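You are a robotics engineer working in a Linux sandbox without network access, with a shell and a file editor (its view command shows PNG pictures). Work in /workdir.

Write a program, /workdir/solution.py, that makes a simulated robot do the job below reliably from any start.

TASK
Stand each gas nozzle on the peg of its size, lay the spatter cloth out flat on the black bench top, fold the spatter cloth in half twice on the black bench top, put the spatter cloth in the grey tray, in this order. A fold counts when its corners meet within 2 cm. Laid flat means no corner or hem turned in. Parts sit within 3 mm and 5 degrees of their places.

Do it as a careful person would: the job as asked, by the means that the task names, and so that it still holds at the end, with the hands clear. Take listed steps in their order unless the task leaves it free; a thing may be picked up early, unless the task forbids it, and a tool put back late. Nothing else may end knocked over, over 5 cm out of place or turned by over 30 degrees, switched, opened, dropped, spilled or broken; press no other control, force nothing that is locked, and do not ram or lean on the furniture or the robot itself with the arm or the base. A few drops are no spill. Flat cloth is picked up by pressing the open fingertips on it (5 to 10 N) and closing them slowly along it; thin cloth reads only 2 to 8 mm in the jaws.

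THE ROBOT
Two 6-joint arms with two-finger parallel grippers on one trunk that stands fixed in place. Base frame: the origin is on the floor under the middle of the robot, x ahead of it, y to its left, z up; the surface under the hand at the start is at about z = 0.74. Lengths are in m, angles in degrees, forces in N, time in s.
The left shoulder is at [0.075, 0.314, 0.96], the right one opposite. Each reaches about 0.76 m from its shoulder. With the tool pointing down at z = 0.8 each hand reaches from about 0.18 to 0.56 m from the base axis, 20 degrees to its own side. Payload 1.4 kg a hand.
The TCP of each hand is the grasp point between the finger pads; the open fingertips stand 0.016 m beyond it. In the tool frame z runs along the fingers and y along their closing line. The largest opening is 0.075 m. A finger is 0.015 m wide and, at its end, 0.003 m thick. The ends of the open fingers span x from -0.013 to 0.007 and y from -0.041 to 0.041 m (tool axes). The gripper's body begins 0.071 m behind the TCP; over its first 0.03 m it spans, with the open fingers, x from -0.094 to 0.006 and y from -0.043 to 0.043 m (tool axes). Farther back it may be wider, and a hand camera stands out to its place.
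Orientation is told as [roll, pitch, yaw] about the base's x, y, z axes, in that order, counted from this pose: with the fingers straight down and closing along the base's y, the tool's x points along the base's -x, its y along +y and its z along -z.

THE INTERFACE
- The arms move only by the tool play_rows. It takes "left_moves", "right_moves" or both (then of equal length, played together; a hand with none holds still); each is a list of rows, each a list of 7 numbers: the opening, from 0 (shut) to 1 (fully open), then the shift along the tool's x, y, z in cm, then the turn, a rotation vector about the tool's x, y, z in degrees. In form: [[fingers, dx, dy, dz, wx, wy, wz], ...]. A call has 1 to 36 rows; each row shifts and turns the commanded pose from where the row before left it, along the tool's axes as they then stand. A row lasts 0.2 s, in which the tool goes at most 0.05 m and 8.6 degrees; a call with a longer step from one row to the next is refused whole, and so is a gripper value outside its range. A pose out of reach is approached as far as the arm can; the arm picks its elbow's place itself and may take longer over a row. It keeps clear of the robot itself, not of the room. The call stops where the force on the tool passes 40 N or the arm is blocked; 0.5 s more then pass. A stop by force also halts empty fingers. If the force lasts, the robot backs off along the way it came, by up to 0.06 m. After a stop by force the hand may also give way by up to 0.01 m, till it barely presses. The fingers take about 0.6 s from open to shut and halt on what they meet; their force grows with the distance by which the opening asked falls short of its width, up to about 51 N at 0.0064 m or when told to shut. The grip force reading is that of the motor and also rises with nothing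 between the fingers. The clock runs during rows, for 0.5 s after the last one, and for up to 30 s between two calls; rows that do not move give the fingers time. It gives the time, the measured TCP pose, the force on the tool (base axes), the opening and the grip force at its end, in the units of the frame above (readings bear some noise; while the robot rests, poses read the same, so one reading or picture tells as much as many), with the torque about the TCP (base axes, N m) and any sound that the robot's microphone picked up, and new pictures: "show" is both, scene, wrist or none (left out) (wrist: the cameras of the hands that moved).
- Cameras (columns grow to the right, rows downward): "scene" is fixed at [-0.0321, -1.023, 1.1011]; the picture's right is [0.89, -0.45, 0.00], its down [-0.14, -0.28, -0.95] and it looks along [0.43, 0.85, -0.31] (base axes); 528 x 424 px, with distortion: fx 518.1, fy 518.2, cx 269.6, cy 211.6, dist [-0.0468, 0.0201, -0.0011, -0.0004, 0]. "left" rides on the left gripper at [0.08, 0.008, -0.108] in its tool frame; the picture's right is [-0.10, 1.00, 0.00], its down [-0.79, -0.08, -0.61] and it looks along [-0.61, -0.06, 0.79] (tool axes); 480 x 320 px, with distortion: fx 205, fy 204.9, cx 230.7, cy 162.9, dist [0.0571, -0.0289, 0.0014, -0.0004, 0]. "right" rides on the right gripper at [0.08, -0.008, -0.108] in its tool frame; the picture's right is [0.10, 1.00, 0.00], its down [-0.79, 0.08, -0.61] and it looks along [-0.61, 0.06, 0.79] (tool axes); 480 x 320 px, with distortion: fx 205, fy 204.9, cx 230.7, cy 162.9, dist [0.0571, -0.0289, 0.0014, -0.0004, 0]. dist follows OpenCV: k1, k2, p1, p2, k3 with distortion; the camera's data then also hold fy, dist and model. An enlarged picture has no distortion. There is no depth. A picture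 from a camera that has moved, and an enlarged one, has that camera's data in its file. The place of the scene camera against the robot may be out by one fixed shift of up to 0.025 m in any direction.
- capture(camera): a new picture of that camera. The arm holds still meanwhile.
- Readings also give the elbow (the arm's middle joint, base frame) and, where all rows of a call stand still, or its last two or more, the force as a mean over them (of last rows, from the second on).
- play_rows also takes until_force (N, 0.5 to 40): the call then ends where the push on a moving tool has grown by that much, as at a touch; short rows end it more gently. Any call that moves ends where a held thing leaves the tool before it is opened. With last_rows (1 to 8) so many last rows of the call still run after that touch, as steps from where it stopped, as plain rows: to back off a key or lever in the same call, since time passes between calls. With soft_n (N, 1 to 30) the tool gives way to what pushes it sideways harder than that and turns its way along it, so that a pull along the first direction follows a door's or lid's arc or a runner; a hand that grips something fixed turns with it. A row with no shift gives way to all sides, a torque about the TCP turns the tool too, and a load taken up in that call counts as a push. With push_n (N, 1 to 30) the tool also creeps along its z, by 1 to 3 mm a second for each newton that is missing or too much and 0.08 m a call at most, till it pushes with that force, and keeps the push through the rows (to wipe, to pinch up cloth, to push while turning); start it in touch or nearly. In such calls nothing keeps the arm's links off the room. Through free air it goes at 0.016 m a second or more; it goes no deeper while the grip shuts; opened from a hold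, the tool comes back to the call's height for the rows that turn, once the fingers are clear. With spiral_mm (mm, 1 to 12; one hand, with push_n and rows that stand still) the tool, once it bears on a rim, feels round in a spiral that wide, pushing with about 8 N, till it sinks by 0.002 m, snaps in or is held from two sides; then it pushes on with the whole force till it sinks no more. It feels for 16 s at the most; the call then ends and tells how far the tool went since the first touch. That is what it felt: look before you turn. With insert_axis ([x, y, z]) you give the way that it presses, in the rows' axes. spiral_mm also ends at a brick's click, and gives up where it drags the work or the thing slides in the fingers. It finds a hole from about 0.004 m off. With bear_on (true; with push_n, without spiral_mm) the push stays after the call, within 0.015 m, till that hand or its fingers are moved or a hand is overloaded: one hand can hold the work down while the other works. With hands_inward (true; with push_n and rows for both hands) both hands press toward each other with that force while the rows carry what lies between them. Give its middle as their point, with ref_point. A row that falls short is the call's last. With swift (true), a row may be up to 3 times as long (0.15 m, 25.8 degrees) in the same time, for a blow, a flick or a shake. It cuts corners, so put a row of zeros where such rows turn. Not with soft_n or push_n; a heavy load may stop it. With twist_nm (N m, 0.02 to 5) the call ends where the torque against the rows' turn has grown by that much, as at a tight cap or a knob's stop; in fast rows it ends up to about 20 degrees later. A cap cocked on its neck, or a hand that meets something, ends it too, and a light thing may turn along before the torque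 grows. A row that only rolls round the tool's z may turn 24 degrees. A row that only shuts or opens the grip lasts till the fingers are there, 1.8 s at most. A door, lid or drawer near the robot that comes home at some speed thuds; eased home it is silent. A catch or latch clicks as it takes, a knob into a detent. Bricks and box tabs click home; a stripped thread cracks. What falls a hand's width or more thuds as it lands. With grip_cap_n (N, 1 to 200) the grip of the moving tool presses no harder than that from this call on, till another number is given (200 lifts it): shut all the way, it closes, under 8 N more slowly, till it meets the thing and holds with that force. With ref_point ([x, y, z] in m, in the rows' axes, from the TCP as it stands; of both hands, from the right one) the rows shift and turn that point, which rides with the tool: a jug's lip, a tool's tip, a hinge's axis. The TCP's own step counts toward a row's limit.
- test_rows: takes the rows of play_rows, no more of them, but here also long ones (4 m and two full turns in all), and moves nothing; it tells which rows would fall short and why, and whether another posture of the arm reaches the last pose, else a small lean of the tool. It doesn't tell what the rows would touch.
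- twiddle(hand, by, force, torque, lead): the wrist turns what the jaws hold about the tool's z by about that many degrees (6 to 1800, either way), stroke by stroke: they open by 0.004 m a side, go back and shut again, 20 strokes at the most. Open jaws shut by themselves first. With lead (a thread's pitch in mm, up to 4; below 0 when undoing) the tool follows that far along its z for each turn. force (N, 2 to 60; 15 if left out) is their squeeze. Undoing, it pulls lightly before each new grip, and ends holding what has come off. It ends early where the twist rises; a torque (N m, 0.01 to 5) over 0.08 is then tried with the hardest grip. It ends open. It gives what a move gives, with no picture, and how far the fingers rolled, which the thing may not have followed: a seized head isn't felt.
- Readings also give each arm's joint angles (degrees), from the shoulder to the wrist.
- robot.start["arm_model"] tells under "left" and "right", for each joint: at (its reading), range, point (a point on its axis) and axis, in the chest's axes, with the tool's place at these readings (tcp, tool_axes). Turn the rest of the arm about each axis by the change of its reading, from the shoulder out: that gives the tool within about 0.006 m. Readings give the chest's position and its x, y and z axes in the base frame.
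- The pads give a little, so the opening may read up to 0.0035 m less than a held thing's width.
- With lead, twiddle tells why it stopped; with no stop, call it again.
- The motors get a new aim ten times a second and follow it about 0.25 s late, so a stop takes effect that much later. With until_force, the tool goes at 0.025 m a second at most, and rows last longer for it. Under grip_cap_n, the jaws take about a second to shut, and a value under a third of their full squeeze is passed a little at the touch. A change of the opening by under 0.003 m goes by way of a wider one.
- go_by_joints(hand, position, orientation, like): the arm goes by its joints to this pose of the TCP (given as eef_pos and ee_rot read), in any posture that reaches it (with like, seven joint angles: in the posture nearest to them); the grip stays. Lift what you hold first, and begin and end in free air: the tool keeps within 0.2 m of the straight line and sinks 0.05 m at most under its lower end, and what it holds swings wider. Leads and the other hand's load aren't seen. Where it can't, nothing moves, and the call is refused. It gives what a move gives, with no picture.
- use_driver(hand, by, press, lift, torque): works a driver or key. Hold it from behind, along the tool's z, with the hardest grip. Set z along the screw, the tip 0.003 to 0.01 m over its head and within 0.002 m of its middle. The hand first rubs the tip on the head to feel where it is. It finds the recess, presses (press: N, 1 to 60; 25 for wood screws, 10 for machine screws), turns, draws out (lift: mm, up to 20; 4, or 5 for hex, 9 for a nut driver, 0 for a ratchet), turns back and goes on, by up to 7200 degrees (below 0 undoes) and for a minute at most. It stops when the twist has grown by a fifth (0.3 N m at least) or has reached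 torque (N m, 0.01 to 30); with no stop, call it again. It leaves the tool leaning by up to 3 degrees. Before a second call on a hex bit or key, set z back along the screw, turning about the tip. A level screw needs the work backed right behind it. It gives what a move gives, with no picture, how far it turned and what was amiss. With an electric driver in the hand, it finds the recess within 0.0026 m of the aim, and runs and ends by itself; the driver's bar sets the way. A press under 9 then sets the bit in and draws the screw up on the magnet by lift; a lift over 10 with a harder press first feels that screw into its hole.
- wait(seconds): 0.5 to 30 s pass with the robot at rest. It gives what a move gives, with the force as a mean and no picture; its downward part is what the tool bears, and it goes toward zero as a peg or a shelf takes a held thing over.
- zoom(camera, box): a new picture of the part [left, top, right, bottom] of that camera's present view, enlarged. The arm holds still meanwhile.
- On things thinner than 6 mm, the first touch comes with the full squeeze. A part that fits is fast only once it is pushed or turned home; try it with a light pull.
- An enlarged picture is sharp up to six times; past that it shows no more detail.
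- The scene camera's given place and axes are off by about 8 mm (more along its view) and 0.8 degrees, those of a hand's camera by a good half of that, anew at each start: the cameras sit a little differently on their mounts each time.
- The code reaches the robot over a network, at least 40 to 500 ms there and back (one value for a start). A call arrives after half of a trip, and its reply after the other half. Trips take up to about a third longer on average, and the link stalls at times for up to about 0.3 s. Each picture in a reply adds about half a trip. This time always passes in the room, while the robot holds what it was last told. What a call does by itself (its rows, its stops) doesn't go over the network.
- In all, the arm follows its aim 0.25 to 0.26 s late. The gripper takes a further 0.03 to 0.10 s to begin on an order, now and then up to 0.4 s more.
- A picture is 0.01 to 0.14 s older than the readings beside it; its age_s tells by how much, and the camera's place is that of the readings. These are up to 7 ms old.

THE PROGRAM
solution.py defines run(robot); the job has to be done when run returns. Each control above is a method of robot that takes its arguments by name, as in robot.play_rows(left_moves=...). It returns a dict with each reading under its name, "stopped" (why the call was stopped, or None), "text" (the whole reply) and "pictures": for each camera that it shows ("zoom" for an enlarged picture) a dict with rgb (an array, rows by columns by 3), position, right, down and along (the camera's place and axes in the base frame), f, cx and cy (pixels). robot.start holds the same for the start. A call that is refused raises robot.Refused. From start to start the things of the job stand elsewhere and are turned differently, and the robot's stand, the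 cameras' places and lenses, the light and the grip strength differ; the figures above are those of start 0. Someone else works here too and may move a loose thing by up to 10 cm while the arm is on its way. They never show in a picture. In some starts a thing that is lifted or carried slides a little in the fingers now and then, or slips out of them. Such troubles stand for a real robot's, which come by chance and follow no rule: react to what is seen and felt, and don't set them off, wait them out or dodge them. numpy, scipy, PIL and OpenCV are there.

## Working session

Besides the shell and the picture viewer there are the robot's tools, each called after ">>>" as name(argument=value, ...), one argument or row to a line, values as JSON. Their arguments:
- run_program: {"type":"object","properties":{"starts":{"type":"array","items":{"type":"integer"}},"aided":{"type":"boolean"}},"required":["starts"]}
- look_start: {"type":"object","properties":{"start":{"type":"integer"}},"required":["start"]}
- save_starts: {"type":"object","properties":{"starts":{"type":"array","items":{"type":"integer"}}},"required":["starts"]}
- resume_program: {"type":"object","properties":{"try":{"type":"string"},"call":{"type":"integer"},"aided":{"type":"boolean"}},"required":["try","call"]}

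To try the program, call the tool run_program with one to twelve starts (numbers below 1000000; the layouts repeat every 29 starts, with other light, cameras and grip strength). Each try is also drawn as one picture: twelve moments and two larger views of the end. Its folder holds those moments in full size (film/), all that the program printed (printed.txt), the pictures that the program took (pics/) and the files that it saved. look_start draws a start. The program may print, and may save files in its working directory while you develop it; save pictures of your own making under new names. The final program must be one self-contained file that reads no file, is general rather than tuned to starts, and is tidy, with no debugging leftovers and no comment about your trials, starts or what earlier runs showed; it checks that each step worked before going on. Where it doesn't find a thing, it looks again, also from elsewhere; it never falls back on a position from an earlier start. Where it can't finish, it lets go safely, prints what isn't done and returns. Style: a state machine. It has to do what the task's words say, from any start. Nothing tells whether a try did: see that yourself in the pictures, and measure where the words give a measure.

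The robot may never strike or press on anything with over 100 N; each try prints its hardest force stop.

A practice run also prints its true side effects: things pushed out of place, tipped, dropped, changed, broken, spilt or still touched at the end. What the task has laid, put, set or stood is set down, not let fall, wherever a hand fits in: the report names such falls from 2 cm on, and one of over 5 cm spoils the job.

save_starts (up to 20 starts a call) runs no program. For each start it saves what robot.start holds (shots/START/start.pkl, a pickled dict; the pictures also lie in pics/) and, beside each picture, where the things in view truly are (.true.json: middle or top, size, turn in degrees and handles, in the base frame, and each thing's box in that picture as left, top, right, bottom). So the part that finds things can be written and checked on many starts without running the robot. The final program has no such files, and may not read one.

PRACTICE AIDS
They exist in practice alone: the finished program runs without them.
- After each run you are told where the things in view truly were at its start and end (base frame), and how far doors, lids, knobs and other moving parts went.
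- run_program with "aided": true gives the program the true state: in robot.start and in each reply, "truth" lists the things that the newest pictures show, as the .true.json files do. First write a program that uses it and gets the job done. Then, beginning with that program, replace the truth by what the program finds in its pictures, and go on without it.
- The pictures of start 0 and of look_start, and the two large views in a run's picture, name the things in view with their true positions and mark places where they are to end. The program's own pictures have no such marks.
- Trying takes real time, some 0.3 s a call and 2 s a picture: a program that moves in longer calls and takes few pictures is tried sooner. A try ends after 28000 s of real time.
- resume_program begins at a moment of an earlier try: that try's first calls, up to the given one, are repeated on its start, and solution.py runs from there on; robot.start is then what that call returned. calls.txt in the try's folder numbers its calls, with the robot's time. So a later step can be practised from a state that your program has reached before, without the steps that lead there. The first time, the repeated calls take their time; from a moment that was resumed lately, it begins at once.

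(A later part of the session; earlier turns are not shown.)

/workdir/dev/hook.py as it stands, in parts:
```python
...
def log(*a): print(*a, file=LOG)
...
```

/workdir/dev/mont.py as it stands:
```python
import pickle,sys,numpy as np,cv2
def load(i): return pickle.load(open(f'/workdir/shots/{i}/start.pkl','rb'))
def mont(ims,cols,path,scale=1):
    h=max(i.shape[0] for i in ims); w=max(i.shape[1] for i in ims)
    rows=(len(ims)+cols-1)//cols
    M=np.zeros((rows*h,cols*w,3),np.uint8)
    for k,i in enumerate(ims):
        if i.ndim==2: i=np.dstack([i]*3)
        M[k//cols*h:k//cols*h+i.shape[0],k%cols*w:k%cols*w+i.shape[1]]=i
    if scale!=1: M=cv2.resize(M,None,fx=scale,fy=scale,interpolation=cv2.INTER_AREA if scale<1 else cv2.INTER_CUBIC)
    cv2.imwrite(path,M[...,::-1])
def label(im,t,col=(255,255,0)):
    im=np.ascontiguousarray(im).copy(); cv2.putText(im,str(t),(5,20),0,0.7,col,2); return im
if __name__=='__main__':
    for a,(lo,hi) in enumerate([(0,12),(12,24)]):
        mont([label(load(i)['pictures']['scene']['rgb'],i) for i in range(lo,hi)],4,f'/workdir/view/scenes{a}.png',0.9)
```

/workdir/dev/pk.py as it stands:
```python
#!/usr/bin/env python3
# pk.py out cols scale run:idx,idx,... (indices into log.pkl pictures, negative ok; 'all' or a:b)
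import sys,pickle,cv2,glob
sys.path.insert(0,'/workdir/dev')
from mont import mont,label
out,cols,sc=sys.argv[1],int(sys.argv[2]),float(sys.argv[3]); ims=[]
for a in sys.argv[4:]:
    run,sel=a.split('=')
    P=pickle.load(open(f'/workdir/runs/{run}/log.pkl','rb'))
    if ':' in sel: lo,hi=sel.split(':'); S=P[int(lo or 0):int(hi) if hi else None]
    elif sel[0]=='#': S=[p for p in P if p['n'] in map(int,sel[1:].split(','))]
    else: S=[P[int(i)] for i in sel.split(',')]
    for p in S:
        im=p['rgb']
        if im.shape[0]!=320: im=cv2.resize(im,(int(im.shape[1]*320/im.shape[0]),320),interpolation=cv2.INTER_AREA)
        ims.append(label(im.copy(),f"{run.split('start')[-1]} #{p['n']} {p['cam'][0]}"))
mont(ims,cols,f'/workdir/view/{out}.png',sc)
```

>>> run_program(
  starts=[2,6,9,17,20,26],
  aided=true,
)

```text
start 2: the program ran to its end; ended at 76 s after 60 calls; force stops 0; side effects: none; picture: runs/035_start2/film.png
truly, at the start (base frame, m): ten millimetre gas nozzle middle [0.421, 0.461, 0.756], turned -51.0 degrees; thirteen millimetre gas nozzle middle [0.381, 0.414, 0.758], turned 133.0 degrees; sixteen millimetre gas nozzle middle [0.37, 0.327, 0.759], turned -24.0 degrees; nineteen millimetre gas nozzle middle [0.494, 0.387, 0.761], turned 112.0 degrees; twenty-two millimetre gas nozzle middle [0.334, 0.464, 0.762], turned -111.0 degrees; twenty-five millimetre gas nozzle middle [0.301, 0.36, 0.763], turned 32.0 degrees; spatter cloth middle [0.414, -0.014, 0.745], its own corners [[0.381, -0.046, 0.744], [0.294, -0.241, 0.741], [0.309, -0.109, 0.742], [0.571, 0.214, 0.765]], 52% lying open; black bench top top [0.55, -0.03, 0.74], turned -90.0 degrees; grey tray top [0.408, -0.443, 0.744], turned -104.0 degrees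; wide bush middle [0.395, 0.79, 0.757], turned -90.0 degrees; corner boss middle [0.45, 0.79, 0.757], turned -90.0 degrees; wide bush middle [0.395, 0.84, 0.757], turned -90.0 degrees; slotted top plate middle [0.32, 0.885, 0.766], turned -90.0 degrees; corner boss middle [0.5, 0.79, 0.757], turned -90.0 degrees
truly, at the end (base frame, m): ten millimetre gas nozzle middle [0.421, 0.461, 0.756], turned -51.0 degrees; thirteen millimetre gas nozzle middle [0.381, 0.414, 0.758], turned 133.0 degrees; nineteen millimetre gas nozzle middle [0.494, 0.387, 0.761], turned 112.0 degrees; twenty-two millimetre gas nozzle middle [0.334, 0.464, 0.762], turned -111.0 degrees; twenty-five millimetre gas nozzle middle [0.301, 0.36, 0.763], turned 32.0 degrees; spatter cloth middle [0.414, -0.014, 0.745], its own corners [[0.381, -0.046, 0.744], [0.294, -0.241, 0.741], [0.309, -0.109, 0.742], [0.571, 0.214, 0.765]], 52% lying open; black bench top top [0.55, -0.03, 0.74], turned -90.0 degrees; grey tray top [0.408, -0.443, 0.744], turned -104.0 degrees; grey tray middle [0.408, -0.443, 0.757], turned -104.0 degrees; nozzle leaflet middle [0.733, 0.195, 0.873], turned -86.0 degrees; corner boss middle [0.5, 0.79, 0.757], turned -90.0 degrees; corner boss middle [0.45, 0.79, 0.757], turned -90.0 degrees; wide bush middle [0.395, 0.79, 0.757], turned -90.0 degrees
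ten millimet [2, 206, 16]
thirteen mil [-38, 159, 18]
sixteen mill [-49, 72, 19]
nineteen mil [75, 132, 21]
twenty-two m [-85, 209, 22]
twenty-five  [-118, 105, 23]
strip [ 0.4188  0.2553 -0.0048] [0.55, -0.03, 0.74]
real 118

start 6: the program ran to its end; ended at 73 s after 61 calls; force stops 0; side effects: none; picture: runs/035_start6/film.png
truly, at the start (base frame, m): ten millimetre gas nozzle middle [0.524, 0.439, 0.756], turned 126.0 degrees; thirteen millimetre gas nozzle middle [0.65, 0.454, 0.758], turned 172.0 degrees; sixteen millimetre gas nozzle middle [0.439, 0.428, 0.759], turned -138.0 degrees; nineteen millimetre gas nozzle middle [0.31, 0.47, 0.761], turned 123.0 degrees; twenty-two millimetre gas nozzle middle [0.426, 0.492, 0.762], turned -53.0 degrees; twenty-five millimetre gas nozzle middle [0.329, 0.597, 0.763], turned 134.0 degrees; spatter cloth middle [0.445, 0.08, 0.745], its own corners [[0.406, 0.056, 0.744], [0.279, -0.116, 0.741], [0.322, 0.01, 0.742], [0.648, 0.268, 0.765]], 51% lying open; black bench top top [0.6, 0.07, 0.74], turned -90.0 degrees; grey tray top [0.451, -0.37, 0.744], turned -90.0 degrees; grey tray middle [0.451, -0.37, 0.757], turned -90.0 degrees
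truly, at the end (base frame, m): ten millimetre gas nozzle middle [0.524, 0.439, 0.756], turned 126.0 degrees; thirteen millimetre gas nozzle middle [0.65, 0.454, 0.758], turned 172.0 degrees; sixteen millimetre gas nozzle middle [0.439, 0.428, 0.759], turned -138.0 degrees; nineteen millimetre gas nozzle middle [0.31, 0.47, 0.761], turned 123.0 degrees; twenty-two millimetre gas nozzle middle [0.426, 0.492, 0.762], turned -53.0 degrees; twenty-five millimetre gas nozzle middle [0.329, 0.597, 0.763], turned 134.0 degrees; spatter cloth middle [0.445, 0.08, 0.745], its own corners [[0.406, 0.056, 0.744], [0.279, -0.116, 0.741], [0.322, 0.01, 0.742], [0.648, 0.268, 0.765]], 51% lying open; grey tray top [0.451, -0.37, 0.744], turned -90.0 degrees; grey tray middle [0.451, -0.37, 0.757], turned -90.0 degrees; nozzle leaflet middle [0.801, 0.32, 0.873], turned -85.0 degrees; corner boss middle [0.55, 0.89, 0.757], turned -90.0 degrees
ten millimet [52, 84, 16]
thirteen mil [178, 99, 18]
sixteen mill [-33, 73, 19]
nineteen mil [-162, 115, 21]
twenty-two m [-46, 137, 22]
twenty-five  [-143, 242, 23]
strip [ 0.4715  0.3549 -0.0178] [0.6, 0.07, 0.74]
real 114

start 9: the program ran to its end; ended at 66 s after 59 calls; force stops 0; side effects: none; picture: runs/035_start9/film.png
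truly, at the start (base frame, m): ten millimetre gas nozzle middle [0.324, 0.467, 0.756], turned -64.0 degrees; thirteen millimetre gas nozzle middle [0.531, 0.441, 0.758], turned 64.0 degrees; sixteen millimetre gas nozzle middle [0.394, 0.433, 0.759], turned 120.0 degrees; nineteen millimetre gas nozzle middle [0.451, 0.391, 0.761], turned 170.0 degrees; twenty-two millimetre gas nozzle middle [0.674, 0.578, 0.762], turned 68.0 degrees; twenty-five millimetre gas nozzle middle [0.646, 0.404, 0.763], turned -13.0 degrees; spatter cloth middle [0.481, 0.056, 0.745], its own corners [[0.445, 0.027, 0.744], [0.34, -0.159, 0.741], [0.368, -0.029, 0.742], [0.659, 0.268, 0.765]], 51% lying open; black bench top top [0.6, 0.02, 0.74], turned -90.0 degrees; grey tray top [0.552, -0.376, 0.744], turned -103.0 degrees
truly, at the end (base frame, m): ten millimetre gas nozzle middle [0.324, 0.467, 0.756], turned -64.0 degrees; thirteen millimetre gas nozzle middle [0.531, 0.441, 0.758], turned 64.0 degrees; sixteen millimetre gas nozzle middle [0.394, 0.433, 0.759], turned 120.0 degrees; nineteen millimetre gas nozzle middle [0.451, 0.391, 0.761], turned 170.0 degrees; twenty-two millimetre gas nozzle middle [0.674, 0.578, 0.762], turned 68.0 degrees; twenty-five millimetre gas nozzle middle [0.646, 0.404, 0.763], turned -13.0 degrees; spatter cloth middle [0.481, 0.056, 0.745], its own corners [[0.445, 0.027, 0.744], [0.34, -0.159, 0.741], [0.368, -0.029, 0.742], [0.659, 0.268, 0.765]], 51% lying open; black bench top top [0.6, 0.02, 0.74], turned -90.0 degrees; grey tray top [0.552, -0.376, 0.744], turned -103.0 degrees; nozzle leaflet middle [0.808, 0.289, 0.873], turned -98.0 degrees; grey tray middle [0.552, -0.376, 0.757], turned -103.0 degrees; corner boss middle [0.5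, 0.84, 0.757], turned -90.0 degrees; corner boss middle [0.55, 0.84, 0.757], turned -90.0 degrees; wide bush middle [0.445, 0.84, 0.757], turned -90.0 degrees
ten millimet [-148, 161, 16]
thirteen mil [59, 135, 18]
sixteen mill [-78, 127, 19]
nineteen mil [-21, 85, 21]
twenty-two m [202, 272, 22]
twenty-five  [174, 98, 23]
strip [ 0.472   0.3063 -0.0075] [0.6, 0.02, 0.74]
real 106

start 17: the program ran to its end; ended at 83 s after 61 calls; force stops 0; side effects: none; picture: runs/035_start17/film.png
truly, at the start (base frame, m): ten millimetre gas nozzle middle [0.581, 0.482, 0.756], turned 22.0 degrees; thirteen millimetre gas nozzle middle [0.456, 0.399, 0.758], turned -76.0 degrees; sixteen millimetre gas nozzle middle [0.408, 0.298, 0.759], turned 171.0 degrees; nineteen millimetre gas nozzle middle [0.53, 0.393, 0.761], turned 13.0 degrees; twenty-two millimetre gas nozzle middle [0.595, 0.36, 0.762], turned 129.0 degrees; twenty-five millimetre gas nozzle middle [0.286, 0.37, 0.763], turned 22.0 degrees; spatter cloth middle [0.406, -0.053, 0.745], its own corners [[0.367, -0.079, 0.744], [0.246, -0.255, 0.741], [0.285, -0.128, 0.742], [0.602, 0.142, 0.765]], 52% lying open; black bench top top [0.55, -0.08, 0.74], turned -90.0 degrees; grey tray top [0.437, -0.46, 0.744], turned -85.0 degrees; wide bush middle [0.395, 0.74, 0.757], turned -90.0 degrees; corner boss middle [0.45, 0.74, 0.757], turned -90.0 degrees; wide bush middle [0.395, 0.79, 0.757], turned -90.0 degrees; slotted top plate middle [0.32, 0.835, 0.766], turned -90.0 degrees; corner boss middle [0.5, 0.74, 0.757], turned -90.0 degrees; corner boss middle [0.45, 0.79, 0.757], turned -90.0 degrees; grey tray middle [0.437, -0.46, 0.757], turned -85.0 degrees
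truly, at the end (base frame, m): ten millimetre gas nozzle middle [0.581, 0.482, 0.756], turned 22.0 degrees; thirteen millimetre gas nozzle middle [0.456, 0.399, 0.758], turned -76.0 degrees; sixteen millimetre gas nozzle middle [0.408, 0.298, 0.759], turned 171.0 degrees; nineteen millimetre gas nozzle middle [0.53, 0.393, 0.761], turned 13.0 degrees; twenty-two millimetre gas nozzle middle [0.595, 0.36, 0.762], turned 129.0 degrees; twenty-five millimetre gas nozzle middle [0.286, 0.37, 0.763], turned 22.0 degrees; spatter cloth middle [0.406, -0.053, 0.745], its own corners [[0.367, -0.079, 0.744], [0.246, -0.255, 0.741], [0.285, -0.128, 0.742], [0.602, 0.142, 0.765]], 52% lying open; black bench top top [0.55, -0.08, 0.74], turned -90.0 degrees; grey tray top [0.437, -0.46, 0.744], turned -85.0 degrees; grey tray middle [0.437, -0.46, 0.757], turned -85.0 degrees; nozzle leaflet middle [0.762, 0.131, 0.873], turned -93.0 degrees; corner boss middle [0.5, 0.74, 0.757], turned -90.0 degrees; corner boss middle [0.45, 0.74, 0.757], turned -90.0 degrees; wide bush middle [0.395, 0.74, 0.757], turned -90.0 degrees
ten millimet [166, 273, 16]
thirteen mil [41, 190, 18]
sixteen mill [-7, 89, 19]
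nineteen mil [115, 184, 21]
twenty-two m [180, 151, 22]
twenty-five  [-129, 161, 23]
strip [ 0.4146  0.2094 -0.0035] [0.55, -0.08, 0.74]
real 119

start 20: the program ran to its end; ended at 64 s after 60 calls; force stops 0; side effects: none; picture: runs/035_start20/film.png
truly, at the start (base frame, m): ten millimetre gas nozzle middle [0.322, 0.466, 0.756], turned 17.0 degrees; thirteen millimetre gas nozzle middle [0.444, 0.328, 0.758], turned 23.0 degrees; sixteen millimetre gas nozzle middle [0.313, 0.325, 0.759], turned -15.0 degrees; nineteen millimetre gas nozzle middle [0.311, 0.389, 0.761], turned -18.0 degrees; twenty-two millimetre gas nozzle middle [0.527, 0.513, 0.762], turned -100.0 degrees; twenty-five millimetre gas nozzle middle [0.459, 0.384, 0.763], turned -45.0 degrees; spatter cloth middle [0.449, -0.036, 0.745], its own corners [[0.407, -0.058, 0.744], [0.271, -0.222, 0.741], [0.322, -0.099, 0.742], [0.665, 0.135, 0.764]], 52% lying open; black bench top top [0.55, -0.03, 0.74], turned -90.0 degrees; grey tray top [0.451, -0.444, 0.744], turned -88.0 degrees; nozzle leaflet middle [0.711, 0.342, 0.873], turned -89.0 degrees
truly, at the end (base frame, m): ten millimetre gas nozzle middle [0.322, 0.466, 0.756], turned 17.0 degrees; thirteen millimetre gas nozzle middle [0.444, 0.328, 0.758], turned 23.0 degrees; sixteen millimetre gas nozzle middle [0.313, 0.325, 0.759], turned -15.0 degrees; nineteen millimetre gas nozzle middle [0.311, 0.389, 0.761], turned -18.0 degrees; twenty-two millimetre gas nozzle middle [0.527, 0.513, 0.762], turned -100.0 degrees; twenty-five millimetre gas nozzle middle [0.459, 0.384, 0.763], turned -45.0 degrees; spatter cloth middle [0.449, -0.036, 0.745], its own corners [[0.407, -0.058, 0.744], [0.271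, -0.222, 0.741], [0.322, -0.099, 0.742], [0.665, 0.135, 0.764]], 52% lying open; grey tray top [0.451, -0.444, 0.744], turned -88.0 degrees; nozzle leaflet middle [0.711, 0.342, 0.873], turned -89.0 degrees; grey tray middle [0.451, -0.444, 0.757], turned -88.0 degrees; corner boss middle [0.5, 0.79, 0.757], turned -90.0 degrees; corner boss middle [0.45, 0.79, 0.757], turned -90.0 degrees
ten millimet [-97, 210, 16]
thirteen mil [25, 72, 18]
sixteen mill [-106, 69, 19]
nineteen mil [-108, 133, 21]
twenty-two m [108, 257, 22]
twenty-five  [40, 128, 23]
strip [ 0.4189  0.256  -0.0051] [0.55, -0.03, 0.74]
real 104

start 26: the program ran to its end; ended at 81 s after 58 calls; force stops 0; side effects: none; picture: runs/035_start26/film.png
truly, at the start (base frame, m): ten millimetre gas nozzle middle [0.401, 0.4, 0.756], turned -73.0 degrees; thirteen millimetre gas nozzle middle [0.32, 0.406, 0.758], turned 57.0 degrees; sixteen millimetre gas nozzle middle [0.377, 0.469, 0.759], turned 83.0 degrees; nineteen millimetre gas nozzle middle [0.273, 0.432, 0.761], turned -87.0 degrees; twenty-two millimetre gas nozzle middle [0.229, 0.371, 0.762], turned 40.0 degrees; twenty-five millimetre gas nozzle middle [0.28, 0.31, 0.763], turned -149.0 degrees; spatter cloth middle [0.391, -0.102, 0.745], its own corners [[0.352, -0.128, 0.744], [0.232, -0.305, 0.741], [0.271, -0.177, 0.742], [0.587, 0.092, 0.765]], 51% lying open; black bench top top [0.5, -0.08, 0.74], turned -90.0 degrees; grey tray top [0.376, -0.462, 0.744], turned -82.0 degrees; nozzle leaflet middle [0.695, 0.247, 0.873], turned -91.0 degrees
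truly, at the end (base frame, m): ten millimetre gas nozzle middle [0.401, 0.4, 0.756], turned -73.0 degrees; thirteen millimetre gas nozzle middle [0.32, 0.406, 0.758], turned 57.0 degrees; sixteen millimetre gas nozzle middle [0.377, 0.469, 0.759], turned 83.0 degrees; nineteen millimetre gas nozzle middle [0.273, 0.432, 0.761], turned -87.0 degrees; twenty-two millimetre gas nozzle middle [0.229, 0.371, 0.762], turned 40.0 degrees; twenty-five millimetre gas nozzle middle [0.28, 0.31, 0.763], turned -149.0 degrees; spatter cloth middle [0.391, -0.102, 0.745], its own corners [[0.352, -0.128, 0.744], [0.232, -0.305, 0.741], [0.271, -0.177, 0.742], [0.587, 0.092, 0.765]], 51% lying open; black bench top top [0.5, -0.08, 0.74], turned -90.0 degrees; grey tray top [0.376, -0.462, 0.744], turned -82.0 degrees; grey tray middle [0.376, -0.462, 0.757], turned -82.0 degrees; nozzle leaflet middle [0.695, 0.247, 0.873], turned -91.0 degrees; corner boss middle [0.45, 0.74, 0.757], turned -90.0 degrees; corner boss middle [0.4, 0.74, 0.757], turned -90.0 degrees; wide bush middle [0.345, 0.74, 0.757], turned -90.0 degrees
ten millimet [31, 190, 16]
thirteen mil [-50, 196, 18]
sixteen mill [7, 259, 19]
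nineteen mil [-97, 222, 21]
twenty-two m [-141, 161, 22]
twenty-five  [-90, 100, 23]
strip [ 0.3695  0.2098 -0.0097] [0.5, -0.08, 0.74]
real 118
```

```bash
cd /workdir; python - <<P
import pickle
P=pickle.load(open('runs/035_start6/log.pkl','rb')); print([(i,p['n'],p['cam'][0],p['box'] is not None) for i,p in enumerate(P)])
P
python dev/pk.py b 4 0.8 035_start6=11:27
```

```text
[(0, 1, 'l', False), (1, 2, 'r', False), (2, 5, 'l', False), (3, 7, 'l', False), (4, 9, 'l', False), (5, 11, 'l', False), (6, 13, 'l', False), (7, 15, 'l', False), (8, 18, 'r', False), (9, 20, 'r', False), (10, 22, 'r', False), (11, 25, 'r', False), (12, 29, 'l', False), (13, 30, 'r', False), (14, 32, 'l', False), (15, 33, 'r', False), (16, 36, 'l', False), (17, 37, 'l', True), (18, 39, 'l', False), (19, 40, 'l', True), (20, 42, 'l', False), (21, 43, 'l', True), (22, 45, 'l', False), (23, 46, 'l', True), (24, 48, 'r', False), (25, 50, 'r', False), (26, 53, 'l', False), (27, 55, 'l', False), (28, 56, 'l', True), (29, 57, 'l', True), (30, 58, 'l', True), (31, 59, 'l', True), (32, 60, 'l', True), (33, 61, 'l', True)]
```

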